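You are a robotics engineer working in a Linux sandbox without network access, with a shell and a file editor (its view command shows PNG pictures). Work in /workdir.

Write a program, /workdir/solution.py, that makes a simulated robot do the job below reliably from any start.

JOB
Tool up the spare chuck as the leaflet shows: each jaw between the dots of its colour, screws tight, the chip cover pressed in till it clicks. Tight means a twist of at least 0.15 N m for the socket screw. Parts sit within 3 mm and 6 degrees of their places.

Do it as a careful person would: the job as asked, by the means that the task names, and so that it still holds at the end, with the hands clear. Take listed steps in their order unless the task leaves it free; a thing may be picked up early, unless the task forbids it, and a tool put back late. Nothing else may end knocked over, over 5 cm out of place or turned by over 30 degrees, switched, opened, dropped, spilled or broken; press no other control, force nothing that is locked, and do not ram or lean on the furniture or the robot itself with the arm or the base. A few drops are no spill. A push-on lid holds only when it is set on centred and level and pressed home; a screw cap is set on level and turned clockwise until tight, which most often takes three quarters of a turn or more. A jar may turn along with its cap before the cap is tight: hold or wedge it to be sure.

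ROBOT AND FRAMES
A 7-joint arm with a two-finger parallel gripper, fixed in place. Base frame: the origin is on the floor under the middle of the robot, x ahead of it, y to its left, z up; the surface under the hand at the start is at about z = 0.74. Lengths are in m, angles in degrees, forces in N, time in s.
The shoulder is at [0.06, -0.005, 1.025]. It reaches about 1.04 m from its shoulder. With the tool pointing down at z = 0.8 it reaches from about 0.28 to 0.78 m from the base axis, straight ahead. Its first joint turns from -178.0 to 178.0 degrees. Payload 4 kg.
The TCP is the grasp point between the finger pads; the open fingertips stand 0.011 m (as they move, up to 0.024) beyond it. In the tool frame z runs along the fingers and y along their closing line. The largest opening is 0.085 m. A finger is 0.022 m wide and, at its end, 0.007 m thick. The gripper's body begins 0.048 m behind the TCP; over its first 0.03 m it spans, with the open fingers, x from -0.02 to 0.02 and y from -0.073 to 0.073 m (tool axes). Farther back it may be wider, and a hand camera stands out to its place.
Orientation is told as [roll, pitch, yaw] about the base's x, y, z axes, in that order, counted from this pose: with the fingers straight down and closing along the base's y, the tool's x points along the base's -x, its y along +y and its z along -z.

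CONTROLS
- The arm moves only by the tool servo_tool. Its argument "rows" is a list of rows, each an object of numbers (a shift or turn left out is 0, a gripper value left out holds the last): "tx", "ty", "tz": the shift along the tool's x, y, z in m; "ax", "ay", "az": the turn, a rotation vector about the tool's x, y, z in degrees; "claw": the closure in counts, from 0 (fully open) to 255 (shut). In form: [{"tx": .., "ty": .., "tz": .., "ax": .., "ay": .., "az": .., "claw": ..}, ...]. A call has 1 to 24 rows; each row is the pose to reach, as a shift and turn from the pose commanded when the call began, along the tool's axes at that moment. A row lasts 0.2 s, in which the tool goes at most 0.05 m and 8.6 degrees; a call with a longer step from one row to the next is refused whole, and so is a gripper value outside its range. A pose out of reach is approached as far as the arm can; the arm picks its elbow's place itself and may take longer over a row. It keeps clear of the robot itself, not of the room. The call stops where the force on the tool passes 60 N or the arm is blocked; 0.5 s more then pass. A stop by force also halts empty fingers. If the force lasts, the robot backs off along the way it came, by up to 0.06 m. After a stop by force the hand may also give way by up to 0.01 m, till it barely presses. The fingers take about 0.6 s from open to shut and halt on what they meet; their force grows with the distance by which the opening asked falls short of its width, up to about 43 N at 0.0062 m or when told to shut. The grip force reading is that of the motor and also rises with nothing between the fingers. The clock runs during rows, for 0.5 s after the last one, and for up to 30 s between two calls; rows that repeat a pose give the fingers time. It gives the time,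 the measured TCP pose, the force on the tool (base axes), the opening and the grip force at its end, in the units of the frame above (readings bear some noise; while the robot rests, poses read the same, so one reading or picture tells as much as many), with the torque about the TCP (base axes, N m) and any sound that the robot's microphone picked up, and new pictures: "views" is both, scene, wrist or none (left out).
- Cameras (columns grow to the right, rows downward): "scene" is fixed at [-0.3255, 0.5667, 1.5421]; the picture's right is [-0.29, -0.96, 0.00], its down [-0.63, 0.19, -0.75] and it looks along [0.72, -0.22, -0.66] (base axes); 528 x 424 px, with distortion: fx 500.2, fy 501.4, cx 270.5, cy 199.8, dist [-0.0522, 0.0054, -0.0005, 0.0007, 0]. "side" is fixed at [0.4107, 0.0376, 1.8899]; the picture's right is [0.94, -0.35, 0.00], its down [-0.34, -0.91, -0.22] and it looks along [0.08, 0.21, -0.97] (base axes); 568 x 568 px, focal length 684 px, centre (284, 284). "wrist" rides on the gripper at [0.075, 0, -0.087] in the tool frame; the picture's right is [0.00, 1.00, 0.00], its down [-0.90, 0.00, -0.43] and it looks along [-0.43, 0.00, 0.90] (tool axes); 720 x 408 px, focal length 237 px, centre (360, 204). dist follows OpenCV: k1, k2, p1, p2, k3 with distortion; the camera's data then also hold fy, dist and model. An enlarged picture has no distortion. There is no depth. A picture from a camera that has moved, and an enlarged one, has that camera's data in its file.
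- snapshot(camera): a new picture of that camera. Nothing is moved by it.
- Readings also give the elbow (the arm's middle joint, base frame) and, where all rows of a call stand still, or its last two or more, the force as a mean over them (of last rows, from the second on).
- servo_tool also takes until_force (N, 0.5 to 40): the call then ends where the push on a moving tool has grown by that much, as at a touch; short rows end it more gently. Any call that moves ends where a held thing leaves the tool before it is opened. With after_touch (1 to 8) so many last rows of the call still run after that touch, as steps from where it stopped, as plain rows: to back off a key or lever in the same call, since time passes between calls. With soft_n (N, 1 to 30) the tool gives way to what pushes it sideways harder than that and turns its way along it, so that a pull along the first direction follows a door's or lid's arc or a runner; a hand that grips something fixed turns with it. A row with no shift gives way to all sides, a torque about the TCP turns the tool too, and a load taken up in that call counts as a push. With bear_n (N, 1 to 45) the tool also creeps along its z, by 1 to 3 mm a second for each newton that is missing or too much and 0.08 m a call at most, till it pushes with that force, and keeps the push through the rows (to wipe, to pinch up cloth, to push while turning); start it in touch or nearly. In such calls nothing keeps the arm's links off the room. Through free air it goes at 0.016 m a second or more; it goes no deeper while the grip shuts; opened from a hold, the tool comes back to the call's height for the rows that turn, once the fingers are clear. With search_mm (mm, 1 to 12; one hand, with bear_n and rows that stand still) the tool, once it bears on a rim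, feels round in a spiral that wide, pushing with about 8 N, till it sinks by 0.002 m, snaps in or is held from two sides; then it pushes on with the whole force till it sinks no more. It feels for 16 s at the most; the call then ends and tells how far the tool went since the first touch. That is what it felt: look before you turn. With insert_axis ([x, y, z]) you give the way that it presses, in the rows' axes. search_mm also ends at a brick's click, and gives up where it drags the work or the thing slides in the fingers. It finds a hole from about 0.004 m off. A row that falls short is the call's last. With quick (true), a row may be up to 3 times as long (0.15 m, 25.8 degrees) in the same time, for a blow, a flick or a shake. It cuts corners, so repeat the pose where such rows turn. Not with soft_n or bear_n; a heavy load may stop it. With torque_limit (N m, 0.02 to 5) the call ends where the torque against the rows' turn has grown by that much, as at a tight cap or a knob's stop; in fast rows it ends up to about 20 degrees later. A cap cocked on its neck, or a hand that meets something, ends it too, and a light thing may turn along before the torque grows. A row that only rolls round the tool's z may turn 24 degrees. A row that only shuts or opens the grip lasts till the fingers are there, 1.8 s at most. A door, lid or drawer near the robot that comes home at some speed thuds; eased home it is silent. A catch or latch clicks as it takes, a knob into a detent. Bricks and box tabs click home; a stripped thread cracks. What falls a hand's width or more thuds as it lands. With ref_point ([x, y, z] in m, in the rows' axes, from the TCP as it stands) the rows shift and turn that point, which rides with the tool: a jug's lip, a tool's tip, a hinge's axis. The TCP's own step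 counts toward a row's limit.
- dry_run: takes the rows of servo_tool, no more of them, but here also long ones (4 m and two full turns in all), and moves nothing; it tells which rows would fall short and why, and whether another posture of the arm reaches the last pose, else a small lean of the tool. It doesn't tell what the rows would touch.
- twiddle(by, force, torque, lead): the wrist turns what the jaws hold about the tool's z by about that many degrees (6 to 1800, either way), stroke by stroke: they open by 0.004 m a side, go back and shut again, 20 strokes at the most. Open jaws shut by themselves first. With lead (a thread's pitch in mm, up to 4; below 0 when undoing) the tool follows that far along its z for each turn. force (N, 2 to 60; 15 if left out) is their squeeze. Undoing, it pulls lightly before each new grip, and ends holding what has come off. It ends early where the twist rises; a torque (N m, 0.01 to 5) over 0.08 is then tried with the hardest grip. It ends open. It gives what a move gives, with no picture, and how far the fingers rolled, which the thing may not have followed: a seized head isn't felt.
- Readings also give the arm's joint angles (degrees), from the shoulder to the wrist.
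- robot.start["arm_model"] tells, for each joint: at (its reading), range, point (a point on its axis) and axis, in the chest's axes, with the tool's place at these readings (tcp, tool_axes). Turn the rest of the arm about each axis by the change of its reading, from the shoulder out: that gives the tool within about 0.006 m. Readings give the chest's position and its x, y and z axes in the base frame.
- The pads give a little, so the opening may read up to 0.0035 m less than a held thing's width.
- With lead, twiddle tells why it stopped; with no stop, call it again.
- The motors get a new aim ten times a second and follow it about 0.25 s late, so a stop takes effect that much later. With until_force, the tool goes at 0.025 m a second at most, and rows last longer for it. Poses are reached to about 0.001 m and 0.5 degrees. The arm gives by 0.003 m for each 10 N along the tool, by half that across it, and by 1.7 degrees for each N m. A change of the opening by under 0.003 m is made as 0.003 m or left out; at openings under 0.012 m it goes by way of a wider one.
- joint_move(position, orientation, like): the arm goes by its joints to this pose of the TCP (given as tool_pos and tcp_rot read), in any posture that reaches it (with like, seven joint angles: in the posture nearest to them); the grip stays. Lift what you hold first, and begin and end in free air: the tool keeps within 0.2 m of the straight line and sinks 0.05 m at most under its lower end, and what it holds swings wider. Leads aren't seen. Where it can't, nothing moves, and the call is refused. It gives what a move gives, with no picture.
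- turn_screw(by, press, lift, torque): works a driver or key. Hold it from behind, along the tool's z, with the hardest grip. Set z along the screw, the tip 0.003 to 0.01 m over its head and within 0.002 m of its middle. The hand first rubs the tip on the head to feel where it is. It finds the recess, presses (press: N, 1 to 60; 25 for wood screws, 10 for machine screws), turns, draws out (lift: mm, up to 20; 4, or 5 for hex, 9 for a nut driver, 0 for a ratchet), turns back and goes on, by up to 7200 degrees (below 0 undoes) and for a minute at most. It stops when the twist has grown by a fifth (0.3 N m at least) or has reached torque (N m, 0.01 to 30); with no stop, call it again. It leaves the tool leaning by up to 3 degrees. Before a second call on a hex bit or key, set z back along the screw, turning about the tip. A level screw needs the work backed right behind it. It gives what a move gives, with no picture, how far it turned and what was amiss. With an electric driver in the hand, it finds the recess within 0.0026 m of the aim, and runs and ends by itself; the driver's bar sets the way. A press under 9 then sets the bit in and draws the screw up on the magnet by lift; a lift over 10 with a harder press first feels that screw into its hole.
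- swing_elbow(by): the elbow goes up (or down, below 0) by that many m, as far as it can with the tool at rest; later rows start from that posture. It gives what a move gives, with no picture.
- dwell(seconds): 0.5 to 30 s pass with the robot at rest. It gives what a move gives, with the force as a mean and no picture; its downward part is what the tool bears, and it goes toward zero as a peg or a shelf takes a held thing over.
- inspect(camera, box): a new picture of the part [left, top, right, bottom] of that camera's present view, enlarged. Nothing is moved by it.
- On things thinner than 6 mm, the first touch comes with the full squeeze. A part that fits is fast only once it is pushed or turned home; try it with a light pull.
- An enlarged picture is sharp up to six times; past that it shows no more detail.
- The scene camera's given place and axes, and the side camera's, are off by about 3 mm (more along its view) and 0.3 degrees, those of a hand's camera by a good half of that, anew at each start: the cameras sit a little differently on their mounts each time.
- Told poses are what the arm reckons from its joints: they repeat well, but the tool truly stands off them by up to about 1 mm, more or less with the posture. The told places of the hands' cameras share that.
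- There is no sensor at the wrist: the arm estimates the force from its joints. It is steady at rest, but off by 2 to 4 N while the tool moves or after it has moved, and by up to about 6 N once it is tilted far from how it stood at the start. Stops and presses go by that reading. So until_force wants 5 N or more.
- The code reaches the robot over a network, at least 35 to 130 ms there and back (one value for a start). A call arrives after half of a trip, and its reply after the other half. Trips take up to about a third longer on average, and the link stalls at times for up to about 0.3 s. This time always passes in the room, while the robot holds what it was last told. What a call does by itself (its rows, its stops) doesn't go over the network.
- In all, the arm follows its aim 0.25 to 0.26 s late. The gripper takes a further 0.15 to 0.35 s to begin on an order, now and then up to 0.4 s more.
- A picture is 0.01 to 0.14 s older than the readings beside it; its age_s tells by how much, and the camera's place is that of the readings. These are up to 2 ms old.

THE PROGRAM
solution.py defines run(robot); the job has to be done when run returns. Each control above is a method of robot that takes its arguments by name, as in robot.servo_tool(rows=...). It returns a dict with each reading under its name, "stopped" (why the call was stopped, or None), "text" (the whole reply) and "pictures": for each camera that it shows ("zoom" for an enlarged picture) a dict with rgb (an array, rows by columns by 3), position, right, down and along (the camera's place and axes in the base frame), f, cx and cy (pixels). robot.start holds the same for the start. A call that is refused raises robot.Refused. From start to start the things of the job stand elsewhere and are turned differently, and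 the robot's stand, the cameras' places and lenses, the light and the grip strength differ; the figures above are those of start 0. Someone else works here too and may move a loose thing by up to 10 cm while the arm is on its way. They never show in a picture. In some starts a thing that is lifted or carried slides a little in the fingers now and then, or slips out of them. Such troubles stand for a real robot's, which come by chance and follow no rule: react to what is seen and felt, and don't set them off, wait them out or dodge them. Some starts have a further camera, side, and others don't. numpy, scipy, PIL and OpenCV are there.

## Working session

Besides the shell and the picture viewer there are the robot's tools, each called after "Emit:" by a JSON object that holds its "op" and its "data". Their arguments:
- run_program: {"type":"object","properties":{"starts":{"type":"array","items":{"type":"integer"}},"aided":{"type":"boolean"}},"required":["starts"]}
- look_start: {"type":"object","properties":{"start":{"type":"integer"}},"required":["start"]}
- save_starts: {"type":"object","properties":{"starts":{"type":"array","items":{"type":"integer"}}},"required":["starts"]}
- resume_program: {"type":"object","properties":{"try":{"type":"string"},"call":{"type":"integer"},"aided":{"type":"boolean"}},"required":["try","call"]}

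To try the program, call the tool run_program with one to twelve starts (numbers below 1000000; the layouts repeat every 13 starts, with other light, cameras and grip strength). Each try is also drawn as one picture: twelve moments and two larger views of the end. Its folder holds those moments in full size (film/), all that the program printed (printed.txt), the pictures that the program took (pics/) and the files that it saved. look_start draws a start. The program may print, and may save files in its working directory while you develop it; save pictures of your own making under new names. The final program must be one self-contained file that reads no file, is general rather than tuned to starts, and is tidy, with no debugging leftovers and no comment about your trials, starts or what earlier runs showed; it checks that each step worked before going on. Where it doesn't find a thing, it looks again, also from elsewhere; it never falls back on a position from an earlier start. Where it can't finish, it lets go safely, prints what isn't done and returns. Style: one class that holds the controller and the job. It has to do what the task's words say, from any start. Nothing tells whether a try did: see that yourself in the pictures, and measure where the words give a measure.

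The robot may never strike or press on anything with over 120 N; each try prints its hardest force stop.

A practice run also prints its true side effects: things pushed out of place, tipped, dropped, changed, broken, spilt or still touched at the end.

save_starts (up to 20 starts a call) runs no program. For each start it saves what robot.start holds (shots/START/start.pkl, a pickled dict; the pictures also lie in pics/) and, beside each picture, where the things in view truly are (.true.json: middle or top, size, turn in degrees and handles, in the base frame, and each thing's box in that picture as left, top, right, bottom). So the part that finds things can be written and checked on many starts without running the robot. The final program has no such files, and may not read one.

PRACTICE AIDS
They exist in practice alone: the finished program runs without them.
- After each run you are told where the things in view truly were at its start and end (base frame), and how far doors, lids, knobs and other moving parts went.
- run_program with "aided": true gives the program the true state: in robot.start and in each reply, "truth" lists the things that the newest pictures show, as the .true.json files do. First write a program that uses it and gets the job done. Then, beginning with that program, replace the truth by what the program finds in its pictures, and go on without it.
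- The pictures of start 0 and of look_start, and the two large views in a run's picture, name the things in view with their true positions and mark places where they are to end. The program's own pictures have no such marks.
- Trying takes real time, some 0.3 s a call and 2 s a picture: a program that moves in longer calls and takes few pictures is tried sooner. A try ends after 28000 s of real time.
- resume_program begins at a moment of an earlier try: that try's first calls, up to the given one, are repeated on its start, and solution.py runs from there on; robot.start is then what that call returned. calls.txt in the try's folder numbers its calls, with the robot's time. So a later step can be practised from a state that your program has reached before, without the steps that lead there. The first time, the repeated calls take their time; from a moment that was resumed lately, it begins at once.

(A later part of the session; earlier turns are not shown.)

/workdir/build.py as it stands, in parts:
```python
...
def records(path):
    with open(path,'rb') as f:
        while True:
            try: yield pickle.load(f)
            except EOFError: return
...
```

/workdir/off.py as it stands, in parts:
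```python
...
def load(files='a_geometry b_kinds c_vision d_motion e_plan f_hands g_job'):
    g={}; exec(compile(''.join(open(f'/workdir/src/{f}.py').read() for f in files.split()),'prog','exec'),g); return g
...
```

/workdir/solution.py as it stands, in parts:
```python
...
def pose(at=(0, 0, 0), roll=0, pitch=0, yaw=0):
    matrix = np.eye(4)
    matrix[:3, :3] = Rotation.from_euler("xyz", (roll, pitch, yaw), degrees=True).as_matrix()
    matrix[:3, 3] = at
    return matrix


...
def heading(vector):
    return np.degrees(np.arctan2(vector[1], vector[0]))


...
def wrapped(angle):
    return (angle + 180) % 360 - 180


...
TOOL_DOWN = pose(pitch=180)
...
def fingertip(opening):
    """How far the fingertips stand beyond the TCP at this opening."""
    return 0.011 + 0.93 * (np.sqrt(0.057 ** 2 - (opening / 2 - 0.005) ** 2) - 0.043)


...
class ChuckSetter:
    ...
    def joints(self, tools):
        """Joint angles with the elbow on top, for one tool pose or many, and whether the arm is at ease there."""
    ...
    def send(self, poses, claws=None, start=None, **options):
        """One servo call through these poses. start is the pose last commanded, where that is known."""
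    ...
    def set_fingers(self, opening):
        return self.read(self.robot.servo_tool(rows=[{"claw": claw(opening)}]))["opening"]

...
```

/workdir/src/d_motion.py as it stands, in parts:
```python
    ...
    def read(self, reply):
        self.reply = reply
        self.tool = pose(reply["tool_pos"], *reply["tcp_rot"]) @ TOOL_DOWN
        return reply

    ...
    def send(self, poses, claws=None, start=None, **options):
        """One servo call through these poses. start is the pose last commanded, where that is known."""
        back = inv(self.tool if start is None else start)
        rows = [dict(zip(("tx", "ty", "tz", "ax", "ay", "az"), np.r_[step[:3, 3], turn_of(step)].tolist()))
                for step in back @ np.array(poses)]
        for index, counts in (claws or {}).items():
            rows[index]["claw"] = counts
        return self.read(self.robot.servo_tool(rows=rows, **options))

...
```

Emit:
{"op": "run_program", "data": {"starts": [0,2,3,4,5,6,7,8,9,10,11,12], "aided": true}}

```text
start 0: the program ran to its end; ended at 2042 s after 1264 calls; force stops 0; side effects: none; picture: runs/017_start0/film.png
truly, at the start (base frame, m): jaw key middle [0.259, 0.334, 0.748], turned 35.0 degrees; top jaw middle [0.32, 0.439, 0.758], turned 67.0 degrees; stop post middle [0.772, 0.071, 0.765], turned -73.0 degrees; jaw key middle [0.532, 0.49, 0.748], turned 172.0 degrees; top jaw middle [0.337, 0.628, 0.758], turned 34.0 degrees; stop post middle [0.51, 0.042, 0.765], turned 150.0 degrees; jaw key middle [0.319, 0.309, 0.748], turned 139.0 degrees; top jaw middle [0.288, 0.73, 0.758], turned 172.0 degrees; stop post middle [0.622, -0.013, 0.765], turned -53.0 degrees; socket screw middle [0.395, 0.216, 0.745], turned 88.0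 degrees; socket screw middle [0.484, 0.232, 0.745], turned -83.0 degrees; socket screw middle [0.626, 0.057, 0.762], turned -45.0 degrees; chip cover middle [0.443, 0.562, 0.755], turned -66.0 degrees; t-handle hex key middle [0.698, 0.268, 0.803], turned -26.0 degrees; chuck parts holder middle [0.611, 0.115, 0.75], turned -45.0 degrees; hex key holder middle [0.698, 0.268, 0.76], turned -26.0 degrees
truly, at the end (base frame, m): jaw key middle [0.53, 0.389, 0.821], turned -135.0 degrees; top jaw middle [0.54, 0.398, 0.838], turned 46.0 degrees; stop post middle [0.46, 0.318, 0.823], turned -42.0 degrees; jaw key middle [0.463, 0.371, 0.821], turned 165.0 degrees; top jaw middle [0.451, 0.374, 0.838], turned 166.0 degrees; stop post middle [0.487, 0.418, 0.823], turned -164.0 degrees; top jaw middle [0.516, 0.309, 0.838], turned -75.0 degrees; stop post middle [0.56, 0.345, 0.823], turned -22.0 degrees; socket screw middle [0.519, 0.297, 0.829], turned 179.0 degrees; socket screw middle [0.438, 0.378, 0.829], turned 8.0 degrees; socket screw middle [0.549, 0.407, 0.829], turned -172.0 degrees; chip cover middle [0.502, 0.361, 0.817], turned -82.0 degrees
jaw key (red): it slipped out of the fingers
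stop post (blue): it does not sit in its place
stop post (blue): it was not found
stop post (blue): it was not found
stop post (blue): it was not found
stop post (blue): it was not found
stop post (blue): it was not found
stop post (blue): it was not found
stop post (blue): it was not found
stop post (blue): it was not found
Not done: stop post (blue)
END 1264 2042.2

start 2: the program ran to its end; ended at 2100 s after 1259 calls; force stops 0; side effects: none; picture: runs/017_start2/film.png
truly, at the start (base frame, m): jaw key middle [0.405, 0.533, 0.748], turned 53.0 degrees; top jaw middle [0.211, 0.401, 0.758], turned 6.0 degrees; stop post middle [0.468, 0.422, 0.765], turned -68.0 degrees; jaw key middle [0.047, 0.63, 0.748], turned 41.0 degrees; top jaw middle [0.244, 0.568, 0.758], turned 64.0 degrees; stop post middle [0.261, 0.281, 0.765], turned 114.0 degrees; jaw key middle [0.388, 0.599, 0.748], turned -91.0 degrees; top jaw middle [0.171, 0.678, 0.758], turned -56.0 degrees; stop post middle [0.613, 0.18, 0.765], turned 59.0 degrees; socket screw middle [0.365, 0.265, 0.745], turned 126.0 degrees; socket screw middle [0.449, 0.127, 0.762], turned -46.0 degrees; socket screw middle [0.485, 0.09, 0.762], turned -46.0 degrees; chip cover middle [0.302, 0.656, 0.755], turned -39.0 degrees
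truly, at the end (base frame, m): jaw key middle [0.371, 0.393, 0.821], turned 105.0 degrees; top jaw middle [0.398, 0.469, 0.838], turned 45.0 degrees; stop post middle [0.318, 0.389, 0.823], turned -53.0 degrees; jaw key middle [0.322, 0.442, 0.821], turned -15.0 degrees; top jaw middle [0.31, 0.445, 0.838], turned 165.0 degrees; stop post middle [0.345, 0.489, 0.823], turned 115.0 degrees; jaw key middle [0.389, 0.46, 0.821], turned -135.0 degrees; top jaw middle [0.375, 0.38, 0.838], turned -74.0 degrees; stop post middle [0.419, 0.416, 0.823], turned 88.0 degrees; socket screw middle [0.378, 0.368, 0.829], turned -10.0 degrees; socket screw middle [0.407, 0.478, 0.829], turned -143.0 degrees; socket screw middle [0.297, 0.448, 0.829], turned -141.0 degrees; chip cover middle [0.361, 0.431, 0.817], turned -54.0 degrees
post (blue): the arm did not arrive: stopped in row 4: the arm was blocked (arm near the robot's body); the commanded pose is now the measured on
stop post (blue): it was not found
stop post (blue): the arm did not arrive: stopped in row 4: the arm was blocked (arm near the robot's body); the commanded pose is now the measured on
stop post (blue): the arm did not arrive: stopped in row 4: the arm was blocked (arm near the robot's body); the commanded pose is now the measured on
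stop post (blue): it was not found
stop post (blue): it was not found
stop post (blue): it was not found
stop post (blue): it was not found
stop post (blue): it was not found
Not done: stop post (blue)
END 1259 2099.6

start 3: the program ran to its end; ended at 1019 s after 545 calls; force stops 0; side effects: none; picture: runs/017_start3/film.png
truly, at the start (base frame, m): jaw key middle [0.506, 0.49, 0.748], turned 124.0 degrees; top jaw middle [0.282, 0.429, 0.758], turned 65.0 degrees; stop post middle [0.687, -0.012, 0.765], turned 11.0 degrees; jaw key middle [0.334, 0.458, 0.748], turned 116.0 degrees; top jaw middle [0.27, 0.502, 0.758], turned 39.0 degrees; stop post middle [0.578, 0.046, 0.765], turned -7.0 degrees; jaw key middle [0.323, 0.307, 0.748], turned -28.0 degrees; top jaw middle [0.199, 0.543, 0.758], turned -102.0 degrees; stop post middle [0.595, -0.033, 0.765], turned 122.0 degrees; socket screw middle [0.449, 0.189, 0.745], turned 82.0 degrees; socket screw middle [0.607, 0.112, 0.762], turned -51.0 degrees; socket screw middle [0.64, 0.071, 0.762], turned -51.0 degrees; chip cover middle [0.436, 0.528, 0.755], turned -46.0 degrees
truly, at the end (base frame, m): jaw key middle [0.464, 0.371, 0.821], turned -15.0 degrees; top jaw middle [0.54, 0.398, 0.838], turned 45.0 degrees; stop post middle [0.56, 0.345, 0.823], turned 40.0 degrees; jaw key middle [0.512, 0.322, 0.821], turned 105.0 degrees; top jaw middle [0.451, 0.375, 0.838], turned 165.0 degrees; stop post middle [0.46, 0.318, 0.823], turned 23.0 degrees; jaw key middle [0.531, 0.389, 0.821], turned -135.0 degrees; top jaw middle [0.516, 0.309, 0.838], turned -75.0 degrees; stop post middle [0.487, 0.419, 0.823], turned 167.0 degrees; socket screw middle [0.438, 0.378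, 0.829], turned 36.0 degrees; socket screw middle [0.519, 0.297, 0.829], turned -100.0 degrees; socket screw middle [0.549, 0.407, 0.829], turned 154.0 degrees; chip cover middle [0.502, 0.361, 0.817], turned -62.0 degrees; t-handle hex key middle [0.73, 0.323, 0.803], turned -43.0 degrees; hex key holder middle [0.73, 0.323, 0.76], turned -43.0 degrees; leaflet middle [0.613, 0.646, 0.873], turned -62.0 degrees
jaw key (yellow): it is no longer where it was
The chuck is tooled up.
END 545 1019.4

start 4: the program ran to its end; ended at 1382 s after 773 calls; force stops 0; side effects: none; picture: runs/017_start4/film.png
truly, at the start (base frame, m): jaw key middle [0.333, 0.072, 0.748], turned -44.0 degrees; top jaw middle [0.456, -0.055, 0.758], turned -34.0 degrees; stop post middle [0.347, -0.147, 0.765], turned 144.0 degrees; jaw key middle [0.396, -0.046, 0.748], turned 6.0 degrees; top jaw middle [0.426, 0.032, 0.758], turned -1.0 degrees; stop post middle [0.351, -0.462, 0.765], turned 127.0 degrees; jaw key middle [0.561, 0.141, 0.748], turned 160.0 degrees; top jaw middle [0.616, 0.143, 0.758], turned 26.0 degrees; stop post middle [0.431, -0.566, 0.765], turned 37.0 degrees; socket screw middle [0.423, -0.35, 0.762], turned -92.0 degrees; socket screw middle [0.421, -0.402, 0.762], turned -92.0 degrees; socket screw middle [0.419, -0.454, 0.762], turned -92.0 degrees; chip cover middle [0.586, 0.029, 0.755], turned -43.0 degrees
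truly, at the end (base frame, m): jaw key middle [0.49, -0.165, 0.821], turned -60.0 degrees; top jaw middle [0.563, -0.2, 0.838], turned 1.0 degrees; stop post middle [0.54, -0.252, 0.823], turned 144.0 degrees; jaw key middle [0.55, -0.2, 0.821], turned 0.0 degrees; top jaw middle [0.484, -0.154, 0.838], turned 120.0 degrees; stop post middle [0.45, -0.2, 0.823], turned 157.0 degrees; jaw key middle [0.49, -0.235, 0.821], turned 60.0 degrees; top jaw middle [0.484, -0.246, 0.838], turned -120.0 degrees; stop post middle [0.54, -0.148, 0.823], turned 82.0 degrees; socket screw middle [0.477, -0.143, 0.829], turned 177.0 degrees; socket screw middle [0.477, -0.257, 0.829], turned -165.0 degrees; socket screw middle [0.576, -0.2, 0.829], turned 88.0 degrees; chip cover middle [0.51, -0.2, 0.817], turned -57.0 degrees; t-handle hex key middle [0.606, -0.356, 0.803], turned -76.0 degrees; chuck parts holder middle [0.451, -0.403, 0.75], turned -92.0 degrees; hex key holder middle [0.606, -0.356, 0.76], turned -76.0 degrees
chip cover: it is no longer where it was
chip cover: it slipped out of the fingers
jaw key (blue): it slipped out of the fingers
screw (blue): the screw does not take the twist
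The chuck is tooled up.
END 773 1382.3

start 5: the program ran to its end; ended at 1097 s after 569 calls; force stops 0; side effects: none; picture: runs/017_start5/film.png
truly, at the start (base frame, m): jaw key middle [0.567, 0.568, 0.748], turned 2.0 degrees; top jaw middle [0.498, 0.47, 0.758], turned 47.0 degrees; stop post middle [0.491, 0.4, 0.765], turned -156.0 degrees; jaw key middle [0.576, 0.442, 0.748], turned 63.0 degrees; top jaw middle [0.358, 0.294, 0.758], turned -102.0 degrees; stop post middle [0.684, 0.334, 0.765], turned -52.0 degrees; jaw key middle [0.329, 0.369, 0.748], turned 137.0 degrees; top jaw middle [0.374, 0.623, 0.758], turned 83.0 degrees; stop post middle [0.7, 0.256, 0.765], turned -131.0 degrees; socket screw middle [0.59, 0.083, 0.745], turned 153.0 degrees; socket screw middle [0.696, 0.023, 0.762], turned -56.0 degrees; socket screw middle [0.725, -0.02, 0.762], turned -56.0 degrees; chip cover middle [0.39, 0.419, 0.755], turned 179.0 degrees; t-handle hex key middle [0.779, 0.197, 0.803], turned -72.0 degrees; hex key holder middle [0.779, 0.197, 0.76], turned -72.0 degrees; chuck parts holder middle [0.721, 0.04, 0.75], turned -56.0 degrees
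truly, at the end (base frame, m): jaw key middle [0.534, 0.3, 0.821], turned -15.0 degrees; top jaw middle [0.61, 0.327, 0.838], turned 46.0 degrees; stop post middle [0.631, 0.274, 0.823], turned -172.0 degrees; jaw key middle [0.583, 0.251, 0.821], turned 105.0 degrees; top jaw middle [0.521, 0.304, 0.838], turned 165.0 degrees; stop post middle [0.53, 0.247, 0.823], turned -53.0 degrees; jaw key middle [0.601, 0.318, 0.821], turned 46.0 degrees; top jaw middle [0.586, 0.239, 0.838], turned -75.0 degrees; stop post middle [0.557, 0.348, 0.823], turned -117.0 degrees; socket screw middle [0.509, 0.307, 0.829], turned 39.0 degrees; socket screw middle [0.59, 0.226, 0.829], turned -100.0 degrees; socket screw middle [0.619, 0.336, 0.829], turned -127.0 degrees; chip cover middle [0.573, 0.29, 0.817], turned 151.0 degrees; t-handle hex key middle [0.779, 0.197, 0.803], turned -72.0 degrees; hex key holder middle [0.779, 0.197, 0.76], turned -72.0 degrees; chuck parts holder middle [0.721, 0.04, 0.75], turned -56.0 degrees
The chuck is tooled up.
END 569 1096.7

start 6: the program ran to its end; ended at 2688 s after 1709 calls; force stops 0; side effects: none; picture: runs/017_start6/film.png
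truly, at the start (base frame, m): jaw key middle [0.603, 0.22, 0.748], turned 135.0 degrees; top jaw middle [0.463, -0.041, 0.758], turned 30.0 degrees; stop post middle [0.603, -0.33, 0.748], turned 165.0 degrees; jaw key middle [0.326, 0.077, 0.748], turned -90.0 degrees; top jaw middle [0.398, 0.048, 0.758], turned -26.0 degrees; stop post middle [0.352, -0.499, 0.765], turned 70.0 degrees; jaw key middle [0.343, -0.211, 0.748], turned 87.0 degrees; top jaw middle [0.516, 0.142, 0.758], turned -128.0 degrees; stop post middle [0.607, -0.616, 0.765], turned -114.0 degrees; socket screw middle [0.419, -0.303, 0.745], turned 121.0 degrees; socket screw middle [0.425, -0.448, 0.762], turned -88.0 degrees; socket screw middle [0.426, -0.5, 0.762], turned -88.0 degrees; chip cover middle [0.555, -0.064, 0.755], turned -93.0 degrees; leaflet middle [0.785, -0.106, 0.873], turned -78.0 degrees; t-handle hex key middle [0.629, -0.454, 0.803], turned -93.0 degrees; chuck parts holder middle [0.454, -0.447, 0.75], turned -88.0 degrees
truly, at the end (base frame, m): top jaw middle [0.563, -0.2, 0.838], turned 1.0 degrees; stop post middle [0.45, -0.2, 0.823], turned 139.0 degrees; jaw key middle [0.49, -0.165, 0.821], turned 120.0 degrees; top jaw middle [0.484, -0.154, 0.838], turned 120.0 degrees; stop post middle [0.54, -0.252, 0.823], turned 99.0 degrees; jaw key middle [0.55, -0.2, 0.821], turned 1.0 degrees; top jaw middle [0.483, -0.246, 0.838], turned -120.0 degrees; stop post middle [0.54, -0.148, 0.823], turned -157.0 degrees; socket screw middle [0.477, -0.143, 0.829], turned -30.0 degrees; socket screw middle [0.477, -0.257, 0.829], turned -164.0 degrees; socket screw middle [0.576, -0.2, 0.829], turned -146.0 degrees; chip cover middle [0.51, -0.2, 0.817], turned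 -108.0 degrees
solution.py:1096: UserWarning: Gimbal lock detected. Setting third angle to zero since it is not possible to uniquely determine all angles.
  return self.grip(plan)
solution.py:1244: UserWarning: Gimbal lock detected. Setting third angle to zero since it is not possible to uniquely determine all angles.
  self.set_down(place)
screw (blue): the screw does not take the twist
screw (blue): the screw does not take the twist
stop post (blue): it was not found
stop post (blue): it was not found
stop post (blue): it was not found
stop post (blue): it was not found
stop post (blue): it was not found
stop post (blue): it was not found
stop post (blue): it was not found
stop post (blue): it was not found
stop post (blue): it was not found
Not done: stop post (blue)
END 1709 2688.1

start 7: the program ran to its end; ended at 1880 s after 1168 calls; force stops 0; side effects: none; picture: runs/017_start7/film.png
truly, at the start (base frame, m): jaw key middle [0.32, 0.24, 0.748], turned -131.0 degrees; top jaw middle [0.624, 0.397, 0.758], turned 6.0 degrees; stop post middle [0.594, 0.006, 0.765], turned 166.0 degrees; jaw key middle [0.503, 0.493, 0.748], turned 86.0 degrees; top jaw middle [0.478, 0.342, 0.758], turned -149.0 degrees; stop post middle [0.873, 0.184, 0.765], turned 17.0 degrees; jaw key middle [0.408, 0.408, 0.748], turned -9.0 degrees; top jaw middle [0.39, 0.466, 0.758], turned 66.0 degrees; stop post middle [0.566, 0.067, 0.765], turned -120.0 degrees; socket screw middle [0.511, 0.066, 0.745], turned -121.0 degrees; socket screw middle [0.687, -0.091, 0.762], turned -40.0 degrees; socket screw middle [0.727, -0.124, 0.762], turned -40.0 degrees; chip cover middle [0.56, 0.439, 0.755], turned -22.0 degrees
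truly, at the end (base frame, m): jaw key middle [0.654, 0.18, 0.821], turned -74.0 degrees; top jaw middle [0.681, 0.257, 0.838], turned 46.0 degrees; stop post middle [0.628, 0.277, 0.823], turned -155.0 degrees; jaw key middle [0.672, 0.247, 0.821], turned 46.0 degrees; top jaw middle [0.592, 0.233, 0.838], turned 165.0 degrees; stop post middle [0.601, 0.177, 0.823], turned 31.0 degrees; jaw key middle [0.605, 0.229, 0.821], turned -15.0 degrees; top jaw middle [0.657, 0.168, 0.838], turned -74.0 degrees; stop post middle [0.701, 0.204, 0.823], turned -104.0 degrees; socket screw middle [0.58, 0.236, 0.829], turned 13.0 degrees; socket screw middle [0.69, 0.266, 0.829], turned -118.0 degrees; socket screw middle [0.661, 0.155, 0.829], turned -133.0 degrees; chip cover middle [0.644, 0.219, 0.817], turned -36.0 degrees
stop post (blue): it does not sit in its place
stop post (blue): it was not found
stop post (blue): it was not found
stop post (blue): it was not found
stop post (blue): it was not found
stop post (blue): it was not found
stop post (blue): it was not found
stop post (blue): it was not found
stop post (blue): it was not found
Not done: stop post (blue)
END 1168 1880.3

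start 8: the program ran to its end; ended at 1037 s after 521 calls; force stops 0; side effects: none; picture: runs/017_start8/film.png
truly, at the start (base frame, m): jaw key middle [0.663, -0.09, 0.748], turned 62.0 degrees; top jaw middle [0.587, -0.005, 0.758], turned 27.0 degrees; stop post middle [0.483, -0.439, 0.765], turned -172.0 degrees; jaw key middle [0.731, -0.107, 0.748], turned 82.0 degrees; top jaw middle [0.667, 0.001, 0.758], turned -6.0 degrees; stop post middle [0.496, -0.533, 0.765], turned 114.0 degrees; jaw key middle [0.798, -0.145, 0.748], turned 124.0 degrees; top jaw middle [0.724, 0.085, 0.758], turned -157.0 degrees; stop post middle [0.526, -0.177, 0.765], turned 173.0 degrees; socket screw middle [0.513, -0.352, 0.745], turned 176.0 degrees; socket screw middle [0.572, -0.453, 0.762], turned -91.0 degrees; socket screw middle [0.572, -0.505, 0.762], turned -91.0 degrees; chip cover middle [0.624, 0.078, 0.755], turned -61.0 degrees
truly, at the end (base frame, m): jaw key middle [0.64, -0.165, 0.821], turned 120.0 degrees; top jaw middle [0.713, -0.2, 0.838], turned 1.0 degrees; stop post middle [0.483, -0.439, 0.765], turned -172.0 degrees; jaw key middle [0.7, -0.2, 0.821], turned 0.0 degrees; top jaw middle [0.634, -0.154, 0.838], turned 120.0 degrees; stop post middle [0.496, -0.533, 0.765], turned 114.0 degrees; jaw key middle [0.64, -0.235, 0.821], turned 60.0 degrees; top jaw middle [0.634, -0.246, 0.838], turned -119.0 degrees; stop post middle [0.526, -0.177, 0.765], turned 173.0 degrees; socket screw middle [0.513, -0.352, 0.745], turned 176.0 degrees; socket screw middle [0.726, -0.2, 0.829], turned 163.0 degrees; socket screw middle [0.627, -0.257, 0.829], turned 178.0 degrees; chip cover middle [0.66, -0.2, 0.817], turned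 -77.0 degrees; chuck parts holder middle [0.602, -0.454, 0.75], turned -91.0 degrees; t-handle hex key middle [0.737, -0.359, 0.803], turned -122.0 degrees; hex key holder middle [0.737, -0.359, 0.76], turned -122.0 degrees
solution.py:575: RuntimeWarning: invalid value encountered in divide
  kernel = (inside / inside.sum() - rim / rim.sum()).astype(np.float32) / 2
jaw key (red): it does not sit in its place
jaw (blue): it slipped out of the fingers
screw (blue): it cannot be taken as it lies
screw (blue): it cannot be taken as it lies
screw (blue): it cannot be taken as it lies
screw (blue): it cannot be taken as it lies
screw (blue): it cannot be taken as it lies
screw (blue): it cannot be taken as it lies
screw (blue): it cannot be taken as it lies
screw (blue): it cannot be taken as it lies
screw (blue): it cannot be taken as it lies
Not done: screw (blue), stop post (yellow), stop post (red), stop post (blue)
END 521 1036.6

start 9: the program ran to its end; ended at 1829 s after 1102 calls; force stops 0; side effects: none; picture: runs/017_start9/film.png
truly, at the start (base frame, m): jaw key middle [0.481, 0.083, 0.748], turned -168.0 degrees; top jaw middle [0.463, 0.379, 0.758], turned 53.0 degrees; stop post middle [0.542, 0.047, 0.765], turned -176.0 degrees; jaw key middle [0.442, 0.252, 0.748], turned 78.0 degrees; top jaw middle [0.297, 0.375, 0.758], turned 51.0 degrees; stop post middle [0.583, 0.135, 0.765], turned 32.0 degrees; jaw key middle [0.365, 0.257, 0.748], turned 143.0 degrees; top jaw middle [0.345, 0.639, 0.758], turned -168.0 degrees; stop post middle [0.655, 0.173, 0.765], turned 51.0 degrees; socket screw middle [0.655, 0.063, 0.762], turned -35.0 degrees; socket screw middle [0.697, 0.033, 0.762], turned -35.0 degrees; socket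 screw middle [0.74, 0.004, 0.762], turned -35.0 degrees; chip cover middle [0.372, 0.468, 0.755], turned -131.0 degrees; t-handle hex key middle [0.754, 0.204, 0.803], turned -32.0 degrees; chuck parts holder middle [0.714, 0.058, 0.75], turned -35.0 degrees
truly, at the end (base frame, m): jaw key middle [0.601, 0.318, 0.821], turned -135.0 degrees; top jaw middle [0.61, 0.327, 0.838], turned 45.0 degrees; stop post middle [0.557, 0.348, 0.823], turned -146.0 degrees; jaw key middle [0.534, 0.3, 0.821], turned -15.0 degrees; top jaw middle [0.522, 0.304, 0.838], turned 165.0 degrees; stop post middle [0.53, 0.247, 0.823], turned 47.0 degrees; jaw key middle [0.583, 0.251, 0.821], turned 105.0 degrees; top jaw middle [0.586, 0.239, 0.838], turned -75.0 degrees; stop post middle [0.631, 0.274, 0.823], turned 65.0 degrees; socket screw middle [0.619, 0.336, 0.829], turned -175.0 degrees; socket screw middle [0.509, 0.307, 0.829], turned -115.0 degrees; socket screw middle [0.59, 0.226, 0.829], turned -100.0 degrees; chip cover middle [0.573, 0.29, 0.817], turned -161.0 degrees
stop post (blue): it does not sit in its place
stop post (blue): it was not found
stop post (blue): it was not found
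stop post (blue): it was not found
stop post (blue): it was not found
stop post (blue): it was not found
stop post (blue): it was not found
stop post (blue): it was not found
stop post (blue): it was not found
Not done: stop post (blue)
END 1102 1828.8

start 10: the program ran to its end; ended at 1882 s after 1150 calls; force stops 0; side effects: none; picture: runs/017_start10/film.png
truly, at the start (base frame, m): jaw key middle [0.558, 0.025, 0.748], turned 45.0 degrees; top jaw middle [0.516, 0.245, 0.758], turned 48.0 degrees; stop post middle [0.716, -0.104, 0.765], turned 92.0 degrees; jaw key middle [0.319, 0.289, 0.748], turned 149.0 degrees; top jaw middle [0.405, 0.314, 0.758], turned -147.0 degrees; stop post middle [0.664, 0.104, 0.765], turned -94.0 degrees; jaw key middle [0.526, 0.352, 0.748], turned -163.0 degrees; top jaw middle [0.423, 0.571, 0.758], turned -35.0 degrees; stop post middle [0.601, 0.009, 0.765], turned -133.0 degrees; socket screw middle [0.526, 0.122, 0.745], turned -178.0 degrees; socket screw middle [0.743, -0.035, 0.762], turned -45.0 degrees; socket screw middle [0.779, -0.072, 0.762], turned -45.0 degrees; chip cover middle [0.511, 0.408, 0.755], turned -52.0 degrees
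truly, at the end (base frame, m): jaw key middle [0.654, 0.18, 0.821], turned -75.0 degrees; top jaw middle [0.681, 0.257, 0.838], turned 45.0 degrees; stop post middle [0.716, -0.104, 0.765], turned 92.0 degrees; jaw key middle [0.605, 0.229, 0.821], turned 165.0 degrees; top jaw middle [0.593, 0.233, 0.838], turned 165.0 degrees; stop post middle [0.664, 0.104, 0.765], turned -94.0 degrees; jaw key middle [0.672, 0.247, 0.821], turned -135.0 degrees; top jaw middle [0.657, 0.168, 0.838], turned -74.0 degrees; stop post middle [0.601, 0.009, 0.765], turned -133.0 degrees; socket screw middle [0.576, 0.24, 0.846], turned -65.0 degrees; socket screw middle [0.69, 0.266, 0.829], turned -122.0 degrees; socket screw middle [0.661, 0.155, 0.829], turned -118.0 degrees; chip cover middle [0.644, 0.219, 0.817], turned -67.0 degrees
jaw key (yellow): it slipped out of the fingers
screw (red): the screw does not take the twist
screw (blue): it does not sit in its place
screw (blue): it was not found
screw (blue): it was not found
screw (blue): it was not found
screw (blue): it was not found
screw (blue): it was not found
screw (blue): it was not found
screw (blue): it was not found
screw (blue): it was not found
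Not done: screw (blue), stop post (yellow), stop post (red), stop post (blue)
END 1150 1881.5

start 11: the program ran to its end; ended at 1095 s after 567 calls; force stops 0; side effects: none; picture: runs/017_start11/film.png
truly, at the start (base frame, m): jaw key middle [0.424, 0.304, 0.748], turned 61.0 degrees; top jaw middle [0.419, 0.423, 0.758], turned 62.0 degrees; stop post middle [0.543, 0.476, 0.765], turned 150.0 degrees; jaw key middle [0.594, 0.453, 0.748], turned -68.0 degrees; top jaw middle [0.369, 0.496, 0.758], turned -146.0 degrees; stop post middle [0.557, 0.459, 0.748], turned 170.0 degrees; jaw key middle [0.33, 0.291, 0.748], turned 51.0 degrees; top jaw middle [0.26, 0.49, 0.758], turned 70.0 degrees; stop post middle [0.404, 0.235, 0.765], turned -172.0 degrees; socket screw middle [0.46, 0.14, 0.745], turned 127.0 degrees; socket screw middle [0.621, 0.082, 0.762], turned -46.0 degrees; socket screw middle [0.657, 0.045, 0.762], turned -46.0 degrees; chip cover middle [0.519, 0.562, 0.755], turned -53.0 degrees
truly, at the end (base frame, m): jaw key middle [0.499, 0.335, 0.821], turned -15.0 degrees; top jaw middle [0.575, 0.363, 0.838], turned 45.0 degrees; stop post middle [0.522, 0.383, 0.823], turned 151.0 degrees; jaw key middle [0.548, 0.286, 0.821], turned -75.0 degrees; top jaw middle [0.486, 0.339, 0.838], turned 165.0 degrees; stop post middle [0.495, 0.283, 0.823], turned -125.0 degrees; jaw key middle [0.566, 0.353, 0.821], turned 45.0 degrees; top jaw middle [0.551, 0.274, 0.838], turned -75.0 degrees; stop post middle [0.595, 0.31, 0.823], turned -171.0 degrees; socket screw middle [0.474, 0.342, 0.829], turned 68.0 degrees; socket screw middle [0.555, 0.261, 0.829], turned -154.0 degrees; socket screw middle [0.584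, 0.372, 0.829], turned -112.0 degrees; chip cover middle [0.537, 0.325, 0.817], turned -54.0 degrees; t-handle hex key middle [0.736, 0.252, 0.803], turned -66.0 degrees; hex key holder middle [0.736, 0.252, 0.76], turned -66.0 degrees; leaflet middle [0.779, 0.511, 0.873], turned -46.0 degrees
solution.py:1096: UserWarning: Gimbal lock detected. Setting third angle to zero since it is not possible to uniquely determine all angles.
  return self.grip(plan)
solution.py:1244: UserWarning: Gimbal lock detected. Setting third angle to zero since it is not possible to uniquely determine all angles.
  self.set_down(place)
jaw (yellow): it slipped out of the fingers
screw (blue): it slipped out of the fingers
The chuck is tooled up.
END 567 1094.9

start 12: the program ran to its end; ended at 2056 s after 1211 calls; force stops 0; side effects: none; picture: runs/017_start12/film.png
truly, at the start (base frame, m): jaw key middle [0.287, 0.375, 0.748], turned -135.0 degrees; top jaw middle [0.396, 0.212, 0.758], turned 74.0 degrees; stop post middle [0.501, -0.022, 0.765], turned 61.0 degrees; jaw key middle [0.509, 0.035, 0.748], turned -75.0 degrees; top jaw middle [0.56, 0.351, 0.758], turned 77.0 degrees; stop post middle [0.729, 0.038, 0.765], turned 61.0 degrees; jaw key middle [0.26, 0.229, 0.748], turned -89.0 degrees; top jaw middle [0.351, 0.296, 0.758], turned -95.0 degrees; stop post middle [0.863, -0.164, 0.765], turned 42.0 degrees; socket screw middle [0.75, 0.083, 0.745], turned 43.0 degrees; socket screw middle [0.697, -0.099, 0.762], turned -46.0 degrees; socket screw middle [0.733, -0.136, 0.762], turned -46.0 degrees; chip cover middle [0.526, 0.274, 0.755], turned -48.0 degrees; chuck parts holder middle [0.719, -0.078, 0.75], turned -46.0 degrees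; t-handle hex key middle [0.864, 0.04, 0.803], turned -34.0 degrees
truly, at the end (base frame, m): jaw key middle [0.57, 0.194, 0.821], turned 165.0 degrees; top jaw middle [0.645, 0.221, 0.838], turned 46.0 degrees; stop post middle [0.666, 0.168, 0.823], turned 75.0 degrees; jaw key middle [0.636, 0.212, 0.821], turned -134.0 degrees; top jaw middle [0.557, 0.197, 0.838], turned 165.0 degrees; stop post middle [0.566, 0.141, 0.823], turned 146.0 degrees; jaw key middle [0.618, 0.145, 0.821], turned -75.0 degrees; top jaw middle [0.622, 0.132, 0.838], turned -75.0 degrees; stop post middle [0.593, 0.242, 0.823], turned 11.0 degrees; socket screw middle [0.544, 0.201, 0.829], turned 150.0 degrees; socket screw middle [0.655, 0.23, 0.829], turned 176.0 degrees; socket screw middle [0.625, 0.12, 0.829], turned -153.0 degrees; chip cover middle [0.608, 0.184, 0.817], turned -49.0 degrees; t-handle hex key middle [0.864, 0.04, 0.803], turned -34.0 degrees; chuck parts holder middle [0.719, -0.078, 0.75], turned -46.0 degrees; hex key holder middle [0.864, 0.04, 0.76], turned -34.0 degrees
solution.py:1096: UserWarning: Gimbal lock detected. Setting third angle to zero since it is not possible to uniquely determine all angles.
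  return self.grip(plan)
solution.py:1244: UserWarning: Gimbal lock detected. Setting third angle to zero since it is not possible to uniquely determine all angles.
  self.set_down(place)
jaw key (yellow): it is no longer where it was
jaw key (yellow): it slipped out of the fingers
jaw (yellow): it slipped out of the fingers
screw (red): the screw does not take the twist
screw (yellow): the screw does not take the twist
screw (yellow): the screw does not take the twist
screw (blue): it does not sit in its place
stop post (yellow): it slipped out of the fingers
The chuck is tooled up.
END 1211 2056.1
```

```bash
cd /workdir; grep -A22 "do stop post (blue)" runs/017_start0/out.txt | head -60 | cut -c1-140 | tail -8;  awk '/do stop post \(blue\)/{f=1} f&&/let_go/{g=1} g{print; n++} n>24{exit}' runs/017_start0/out.txt | sed 's/  */ /g' | cut -c1-140; for s in 0 2 3 4 5 6 7 8 9 10 11 12; do echo $s grip $(grep -o " g [0-9.]*" runs/017_start$s/trace.txt | sort -k2 -n | tail -1) twist $(grep "< twist_at" runs/017_start$s/out.txt | wc -l); done
```

```text
 800 1424.7        < review [] cpu 1.0
 819 1447.7        > review [view, view, view, view, view, view, view, view, view]
 819 1447.7        < review [] cpu 0.8
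 819 1447.7    ! FAIL choose RuntimeError('it was not found')
 819 1447.7  ! FAIL do RuntimeError('it was not found')
stop post (blue): it was not found
 819 1447.7  > recover
 820 1450.0  > do stop post (blue)
 638 1191.3 > let_go
 640 1194.2 < let_go stop post@[0.7724 0.0718 0.7652]/l0/s1.68 cpu 0.0
 640 1194.2 > sits stop post (blue)
 642 1195.8 > shows stop post (blue) [view]
 642 1195.8 fit shows POST share 0.64 mm [ 0.51 -0.24 -0. ] deg [0. 0. 0.3]
 642 1195.8 colour 0.60
 642 1195.8 < shows False cpu 0.0
 644 1198.8 > shows stop post (blue) [view]
 644 1198.8 fit shows POST share 0.76 mm [ 0.06 0.46 -0. ] deg [ 0. 0. -0.14]
 644 1198.8 colour 0.60
 644 1198.8 < shows False cpu 0.0
 647 1205.1 > shows stop post (blue) [view]
 647 1205.1 fit shows POST share 0.67 mm [ 0.15 -0.49 -0. ] deg [0. 0. 0.04]
 647 1205.1 colour 0.59
 647 1205.1 < shows False cpu 0.0
 647 1205.1 < sits False cpu 0.4
 647 1205.1 ! FAIL do RuntimeError('it does not sit in its place')
stop post (blue): it does not sit in its place
 647 1205.1 > recover
 648 1206.7 > audit
 662 1226.3 > shows chip cover [view, view, view, view, view, view]
 662 1226.3 fit shows COVER share 0.51 mm [-0.09 -0.29 -0. ] deg [ 0. 0. -0.02]
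 662 1226.3 colour 1.00
 662 1226.3 < shows True cpu 0.2
 662 1226.3 > shows jaw (red) [view, view, view, view, view, view]
0 grip g 43.7 twist 50
2 grip g 41.7 twist 40
3 grip g 41.7 twist 30
4 grip g 26.6 twist 90
5 grip g 27.6 twist 40
6 grip g 30.6 twist 170
7 grip g 35.8 twist 40
8 grip g 34.5 twist 30
9 grip g 42.6 twist 30
10 grip g 29.5 twist 60
11 grip g 43.7 twist 30
12 grip g 28.8 twist 170
```

```bash
cd /workdir && cat > tw.py <<'E'
import sys,re,glob,numpy as np
for d in sorted(glob.glob(f'runs/{sys.argv[1]}_start*'),key=lambda d:int(d.split('start')[1])):
    L=open(d+'/out.txt').read().split('\n'); g=max(map(float,re.findall(r' g ([0-9.]+)',open(d+'/trace.txt').read())))
    rows=[]; 
    for l in L:
        if '> tighten' in l: rows.append([])
        if '> twist_at' in l: a=float(l.split()[-1])
        if '< twist_at' in l: rows[-1].append((a,float(l.split()[4])))
    print(d[5:],'grip',g)
    for r in rows:
        if r:
            r=np.array(r).reshape(-1,10,2)
            print('    scan',np.round(r[:,:6,1].mean(0),2),'conf',[(round(x[6,0]),round(x[6:,1].mean(),2)) for x in r])
E
python3 tw.py 017
```

```text
017_start0 grip 43.7
    scan [ 0.1  -0.04  0.04  0.05  0.2   0.1 ] conf [(20, np.float64(0.14)), (1, np.float64(0.02)), (-18, np.float64(0.2))]
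    scan [ 0.23 -0.01  0.03 -0.01 -0.09  0.2 ] conf [(20, np.float64(0.17))]
    scan [-0.07 -0.02  0.03  0.09  0.41  0.18] conf [(-18, np.float64(0.22))]
017_start2 grip 41.7
    scan [ 0.18  0.15  0.15  0.03 -0.02 -0.12] conf [(11, np.float64(0.11)), (1, np.float64(0.16))]
    scan [ 0.21  0.11  0.17  0.1  -0.04 -0.08] conf [(20, np.float64(0.34))]
    scan [ 0.19  0.21  0.05 -0.12 -0.09  0.16] conf [(11, np.float64(0.17))]
017_start3 grip 41.7
    scan [ 0.05  0.34  0.09  0.17 -0.01 -0.15] conf [(11, np.float64(0.19))]
    scan [ 0.02 -0.21  0.3   0.21  0.18  0.13] conf [(1, np.float64(0.16))]
    scan [ 0.2   0.26  0.19  0.17 -0.01 -0.02] conf [(11, np.float64(0.29))]
017_start4 grip 26.6
    scan [ 0.   -0.08 -0.02  0.16  0.08  0.08] conf [(-8, np.float64(0.1)), (-8, np.float64(0.17))]
    scan [ 0.07  0.   -0.06 -0.07  0.11  0.12] conf [(20, np.float64(0.08)), (-27, np.float64(0.18))]
    scan [ 0.11  0.09  0.05 -0.02 -0.07 -0.07] conf [(20, np.float64(0.12)), (11, np.float64(0.11)), (20, np.float64(0.14)), (1, np.float64(0.06))]
    scan [ 0.16  0.12  0.13  0.03 -0.12 -0.06] conf [(20, np.float64(0.21))]
017_start5 grip 27.6
    scan [ 0.07  0.16  0.04 -0.14 -0.19  0.19] conf [(-27, np.float64(0.19))]
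    scan [ 0.   -0.18  0.17  0.08  0.12 -0.04] conf [(1, np.float64(0.14)), (1, np.float64(0.16))]
    scan [ 0.27  0.15  0.12 -0.04  0.05 -0.18] conf [(20, np.float64(0.18))]
017_start6 grip 30.6
    scan [-0.31  0.06  0.22  0.19 -0.15 -0.01] conf [(1, np.float64(0.18))]
    scan [ 0.14  0.01 -0.08  0.11  0.02  0.07] conf [(20, np.float64(0.12)), (-27, np.float64(0.14)), (20, np.float64(0.12)), (-8, np.float64(0.17))]
    scan [-0.01 -0.06  0.06  0.1   0.12  0.12] conf [(-18, np.float64(0.02)), (-27, np.float64(0.09)), (-8, np.float64(0.08)), (-18, np.float64(0.08))]
    scan [ 0.06  0.05  0.01 -0.01  0.01  0.13] conf [(-27, np.float64(0.09)), (11, np.float64(0.04)), (1, np.float64(0.01)), (-27, np.float64(0.05))]
    scan [-0.01  0.1  -0.04  0.07  0.18  0.14] conf [(-27, np.float64(0.12)), (11, np.float64(0.04)), (-27, np.float64(0.08)), (-18, np.float64(0.2))]
017_start7 grip 35.8
    scan [0.08 0.07 0.07 0.04 0.11 0.18] conf [(1, np.float64(0.06)), (-27, np.float64(0.18))]
    scan [ 0.2   0.25  0.05  0.05 -0.12  0.23] conf [(11, np.float64(0.2))]
    scan [-0.03  0.04  0.15  0.21  0.21  0.22] conf [(-27, np.float64(0.22))]
017_start8 grip 34.5
    scan [-0.12  0.27  0.11  0.22  0.11  0.  ] conf [(11, np.float64(0.11)), (1, np.float64(0.2))]
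    scan [ 0.29 -0.03  0.01  0.08  0.06 -0.15] conf [(20, np.float64(0.23))]
017_start9 grip 42.6
    scan [ 0.11 -0.08 -0.07  0.08  0.25  0.25] conf [(-18, np.float64(0.27))]
    scan [ 0.01 -0.15  0.36  0.27  0.2   0.12] conf [(1, np.float64(0.25))]
    scan [ 0.13  0.   -0.16 -0.07  0.15  0.26] conf [(-27, np.float64(0.2))]
017_start10 grip 29.5
    scan [ 0.11 -0.   -0.04 -0.17  0.11  0.13] conf [(-27, np.float64(0.12)), (-27, np.float64(0.13)), (20, np.float64(0.12)), (-18, np.float64(0.07))]
    scan [ 0.07  0.03 -0.12 -0.15  0.09  0.18] conf [(-27, np.float64(0.16))]
    scan [-0.04  0.14 -0.03 -0.3   0.2   0.17] conf [(-18, np.float64(0.2))]
017_start11 grip 43.7
    scan [ 0.02  0.01 -0.12 -0.09  0.21  0.12] conf [(-18, np.float64(0.19))]
    scan [-0.15  0.22  0.29  0.22  0.14  0.  ] conf [(1, np.float64(0.3))]
    scan [ 0.1  -0.05 -0.11  0.21  0.3   0.19] conf [(-18, np.float64(0.3))]
017_start12 grip 28.8
    scan [0.08 0.01 0.06 0.06 0.06 0.11] conf [(-27, np.float64(0.11)), (20, np.float64(0.09)), (-27, np.float64(0.06)), (-8, np.float64(0.07))]
    scan [ 0.1   0.09 -0.05 -0.08  0.02  0.22] conf [(-27, np.float64(0.12)), (-27, np.float64(0.21))]
    scan [-0.03  0.1   0.12  0.12 -0.01  0.02] conf [(1, np.float64(0.11)), (-8, np.float64(0.1)), (11, np.float64(0.08)), (-8, np.float64(0.06))]
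    scan [-0.03  0.1   0.12  0.14  0.11  0.11] conf [(-18, np.float64(0.02)), (1, np.float64(0.15)), (1, np.float64(0.15)), (-8, np.float64(0.1))]
    scan [0.09 0.12 0.08 0.12 0.12 0.11] conf [(-27, np.float64(0.02)), (-8, np.float64(0.21))]
    scan [-0.16  0.22  0.12  0.17  0.07  0.  ] conf [(11, np.float64(0.16))]
```

```bash
cd /workdir && grep -n -e "> do screw" -e "> tighten" -e "head_stands True" runs/017_start4/out.txt | cut -c1-80 | head; grep -m12 -A0 "twist_at" runs/017_start4/out.txt | tail -3 | cut -c1-80; sed -n '250,262p' runs/017_start4/trace.txt | sed -e "s/servo_tool //; s/'//g; s/  */ /g" | cut -c1-190
```

```text
236: 239  367.5  > do screw (red)
259: 259  395.9    > tighten screw (red)
263: 286  511.8      < head_stands True cpu 0.0
310: 352  610.3  > do screw (yellow)
333: 371  636.2    > tighten screw (yellow)
337: 399  755.4      < head_stands True cpu 0.0
384: 465  855.1  > do screw (blue)
407: 484  880.7    > tighten screw (blue)
411: 511  993.9      < head_stands True cpu 0.0
525: 649 1199.7  > do screw (blue)
 302  539.9      < twist_at 0.100 cpu 0.0
 302  539.9      > twist_at view -27.000
 305  543.8      < twist_at 0.070 cpu 0.0
250 inspect {camera: wrist, box: [274, 184, 447, 282]} t None [] [] F None Tz 0 op None g None q []
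251 inspect {camera: wrist, box: [217, 122, 502, 283]} t None [] [] F None Tz 0 op None g None q []
252 {rows: 2} t 387.6 [ 0.5736 -0.1978 0.9012] [ 0.1 4.1 180. ] F [-0.2, -0.5, -1.0] Tz 0.07 op 0.0131 g 26.0 q [ -9 38 23 82 -18 60 36]
253 {rows: 2} t 388.6 [ 0.5737 -0.1996 0.8982] [ 0.1 4.1 180. ] F [-0.1, 1.1, -0.3] Tz 0.05 op 0.0131 g 25.9 q [ -9 38 23 82 -18 59 36]
254 {rows: 2} t 389.6 [ 0.5739 -0.1997 0.8954] [ 0.1 4.1 180. ] F [0.2, 0.2, 0.3] Tz 0.07 op 0.0131 g 25.9 q [ -9 38 23 82 -18 59 36]
255 {rows: 7, until_force: 8} t 391.6 [ 0.5734 -0.2003 0.8736] [ 0.1 4.1 180. ] F [-0.4, 0.6, 0.8] Tz 0.16 op 0.0131 g 26.1 q [ -9 40 22 84 -19 56 37]
256 {rows: 1} t 392.8 [ 0.5734 -0.2002 0.8739] [ 0.4 4.5 -180. ] F [0.9, 0.4, 1.2] Tz 0.17 op 0.0189 g 0.3 mean force: [0.53, 0.31, 1.16] q [ -9 40 22 85 -19 55 37]
257 {rows: 4} t 394.2 [ 0.5733 -0.2004 0.9138] [ 0.4 4.5 180. ] F [-0.9, -0.1, 0.1] Tz -0.05 op 0.0189 g 0.0 q [ -9 37 23 82 -18 60 35]
258 {rows: 3} t 395.9 [ 0.5662 -0.2007 0.9369] [ -0.5 -0.1 -179.9] F [-1.5, 0.9, 1.4] Tz 0.0 op 0.0851 g 0.0 mean force: [-1.7, 0.74, 1.17] q [ -9 38 24 75 -16 70 34]
259 inspect {camera: wrist, box: [296, 141, 426, 214]} t None [] [] F None Tz 0 op None g None q []
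260 {rows: 4} t 397.5 [ 0.5804 -0.2006 0.8941] [ 0.3 0. 179.7] F [-3.5, -2.0, 0.4] Tz 0.27 op 0.0211 g 0.1 mean force: [-3.14, -1.1, -0.23] q [ -9 42 23 76 -16 65 33]
261 {rows: 2} t 398.5 [ 0.581 -0.1984 0.8855] [ -0.3 0. -179.9] F [-2.0, -0.2, -0.5] Tz 0.21 op 0.0211 g 0.1 q [ -9 42 22 76 -17 64 34]
262 {rows: 2} t 399.5 [ 0.5815 -0.2002 0.8824] [ -0.3 0. -179.9] F [-2.0, 0.3, 0.6] Tz 0.24 op 0.0211 g 0.1 q [ -8 43 24 76 -18 64 35]
```

```bash
cd /workdir && cat > c1.py <<'E'
self=job; R=job.robot
screw=[s for s in job.steps if s.name=="screw (red)"][0]
axis = screw.station @ pose((0.066, 0, 0.0293 + fingertip(0.013)))
hands = [pose((0.0045, 0, 0), yaw=yaw) @ TOOL_DOWN for yaw in (0, 180)]
hand = min(hands, key=lambda hand: abs(self.joints(axis @ hand)[0][0, 6]))
def ang(): return wrapped(heading((inv(axis)@self.tool@inv(hand))[:3,0]))
def rot(to,step,**o):
    a=ang(); n=int(abs(to-a)/step)+1
    return self.send([axis@pose(yaw=x)@hand for x in np.linspace(a,to,n+1)[1:]],quick=step>8,**o)
def turned():
    r=R.snapshot(camera="wrist"); return [t["turn"] if "turn" in t else t for t in r["truth"] if "screw" in t["name"] and t["middle"][2]>.8]
print(turned())
for shut,step,lim in [(0,4,.1),(0,8,.1),(0,18,.15),(1,2,.15),(1,2,.25),(1,4,.2),(1,4,.3),(1,8,.2),(1,8,.3),(1,8,.4),(1,18,.2),(1,18,.3),(1,18,.4),(1,18,.6)]:
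    self.set_fingers(.019); rot(26,18)
    if shut: self.set_fingers(0)
    r=rot(-26 if step>2 else -20,step,torque_limit=lim)
    print(shut,step,lim,"ang %.0f"%ang(),r["opening"],r["ft_torque"][2],str(r["stopped"])[:70] if r["stopped"] else "", turned() if lim in (.25,.4,.6) else "")
E
python3 build.py dev codefile=c1.py state=runs/017_start4:286; sed -i 's/\[-700:\]/[-1900:]/' solution.py; python3 -c "
import json,glob; print(json.load(open(glob.glob('shots/0/**/*wrist.true.json',recursive=True)[0]))[:1])" 2>&1 | cut -c1-400
```

```text
1636 lines
Traceback (most recent call last):
  File "<string>", line 2, in <module>
    import json,glob; print(json.load(open(glob.glob('shots/0/**/*wrist.true.json',recursive=True)[0]))[:1])
                            ~~~~~~~~~~~~~~~~~~~~~~~~~~~~~~~~~~~~~~~~~~~~~~~~~~~~~~~~~~~~~~~~~~~~~~~~~~~^^^^
KeyError: slice(None, 1, None)
```

```bash
cd /workdir && python3 -c "
from build import records
e=next(records('runs/017_start4/views.pkl')); print(e['truth'][:2])" | cut -c1-600
```

```text
[{'name': 'jaw key', 'centre': [0.333, 0.072, 0.748], 'size': [0.012, 0.02, 0.016], 'yaw': -44.0, 'tilt': 0, 'foot_top_z': [0.74, 0.756]}, {'name': 'top jaw', 'centre': [0.456, -0.055, 0.758], 'size': [0.054, 0.03, 0.036], 'yaw': -34.0, 'tilt': 0, 'foot_top_z': [0.74, 0.776]}]
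```

```bash
cd /workdir && sed -i 's/\[t\["turn"\] if "turn" in t else t for t in r\["truth"\] if "screw" in t\["name"\] and t\["middle"\]\[2\]>.8\]/[t["yaw"] for t in r["truth"] if "screw" in t["name"] and t["centre"][2]>.8]/' c1.py && grep turned c1.py | head -2 && python3 build.py dev codefile=c1.py state=runs/017_start4:286; sed -i 's/\[-700:\]/[-1900:]/' solution.py
```

```text
def turned():
print(turned())
1636 lines
```

Emit:
{"op": "resume_program", "data": {"try": "017_start4", "call": 286, "aided": true}}

```text
start 4: the program ran to its end; ended at 594 s after 58 calls; force stops 0; side effects: jaw screw is still touched; picture: runs/018_start4/film.png
truly, at the start (base frame, m): jaw key middle [0.333, 0.072, 0.748], turned -44.0 degrees; top jaw middle [0.456, -0.055, 0.758], turned -34.0 degrees; stop post middle [0.347, -0.147, 0.765], turned 144.0 degrees; jaw key middle [0.396, -0.046, 0.748], turned 6.0 degrees; top jaw middle [0.426, 0.032, 0.758], turned -1.0 degrees; stop post middle [0.351, -0.462, 0.765], turned 127.0 degrees; jaw key middle [0.561, 0.141, 0.748], turned 160.0 degrees; top jaw middle [0.616, 0.143, 0.758], turned 26.0 degrees; stop post middle [0.431, -0.566, 0.765], turned 37.0 degrees; socket screw middle [0.423, -0.35, 0.762], turned -92.0 degrees; socket screw middle [0.421, -0.402, 0.762], turned -92.0 degrees; socket screw middle [0.419, -0.454, 0.762], turned -92.0 degrees; chip cover middle [0.586, 0.029, 0.755], turned -43.0 degrees
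truly, at the end (base frame, m): jaw key middle [0.49, -0.165, 0.821], turned -60.0 degrees; top jaw middle [0.563, -0.2, 0.838], turned 1.0 degrees; stop post middle [0.347, -0.147, 0.765], turned 144.0 degrees; jaw key middle [0.55, -0.2, 0.821], turned 0.0 degrees; top jaw middle [0.484, -0.154, 0.838], turned 120.0 degrees; stop post middle [0.351, -0.462, 0.765], turned 127.0 degrees; jaw key middle [0.49, -0.235, 0.821], turned 60.0 degrees; top jaw middle [0.483, -0.246, 0.838], turned -120.0 degrees; stop post middle [0.431, -0.566, 0.765], turned 37.0 degrees; socket screw middle [0.423, -0.35, 0.762], turned -92.0 degrees; socket screw middle [0.421, -0.402, 0.762], turned -92.0 degrees; socket screw middle [0.576, -0.2, 0.829], turned 88.0 degrees; chip cover middle [0.51, -0.2, 0.817], turned -57.0 degrees; t-handle hex key middle [0.606, -0.356, 0.803], turned -76.0 degrees; hex key holder middle [0.606, -0.356, 0.76], turned -76.0 degrees; leaflet middle [0.787, -0.256, 0.873], turned -95.0 degrees
[91.0]
0 4 0.1 ang -14 0.0192 0.16 stopped in row 12: the torque grew by the amount asked; the commanded  
0 8 0.1 ang 12 0.0192 0.17 stopped in row 4: the torque grew by the amount asked; the commanded p 
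0 18 0.15 ang -26 0.0192 0.02  
1 2 0.15 ang -1 0.0115 0.04 stopped in row 15: the torque grew by the amount asked; the commanded  
1 2 0.25 ang -4 0.0122 0.22 stopped in row 16: the torque grew by the amount asked; the commanded  [90.0]
1 4 0.2 ang 0 0.0112 0.09 stopped in row 9: the torque grew by the amount asked; the commanded p 
1 4 0.3 ang -26 0.0131 0.29  
1 8 0.2 ang -6 0.0122 0.14 stopped in row 6: the torque grew by the amount asked; the commanded p 
1 8 0.3 ang -26 0.0131 0.34  
1 8 0.4 ang -26 0.0131 0.24  [89.0]
1 18 0.2 ang -16 0.0128 0.21 stopped in row 3: the torque grew by the amount asked; the commanded p 
1 18 0.3 ang -26 0.0131 0.23  
1 18 0.4 ang -26 0.0131 0.29  [89.0]
1 18 0.6 ang -26 0.0131 0.16  [88.0]
END 344 594.0
```

```bash
cd /workdir && python3 - <<'E'
s=open('c1.py').read()
s=s[:s.index('for shut,step')]+'''
for k in range(3):
    self.set_fingers(.019); rot(26,18); self.set_fingers(0); rot(-26,18)
for shut,lims in ((0,(.04,.07,.1,.13)),(1,(.15,.19,.22,.25,.28))):
  for lim in lims:
    out=[]
    for rep in range(7):
        self.set_fingers(.019); rot(6,18); rot(2,18)
        if shut: self.set_fingers(0)
        t0=self.reply["ft_torque"][2]
        r=rot(-18,3,torque_limit=lim)
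        out.append("%s%.0f/%.2f"%("*" if r["stopped"] else "",ang(),r["ft_torque"][2]-t0))
    print(shut,lim," ".join(out))
print(turned())
'''
open('c1.py','w').write(s)
E
python3 build.py dev codefile=c1.py state=runs/017_start4:286; sed -i 's/\[-700:\]/[-1900:]/' solution.py
```

```text
1636 lines
```

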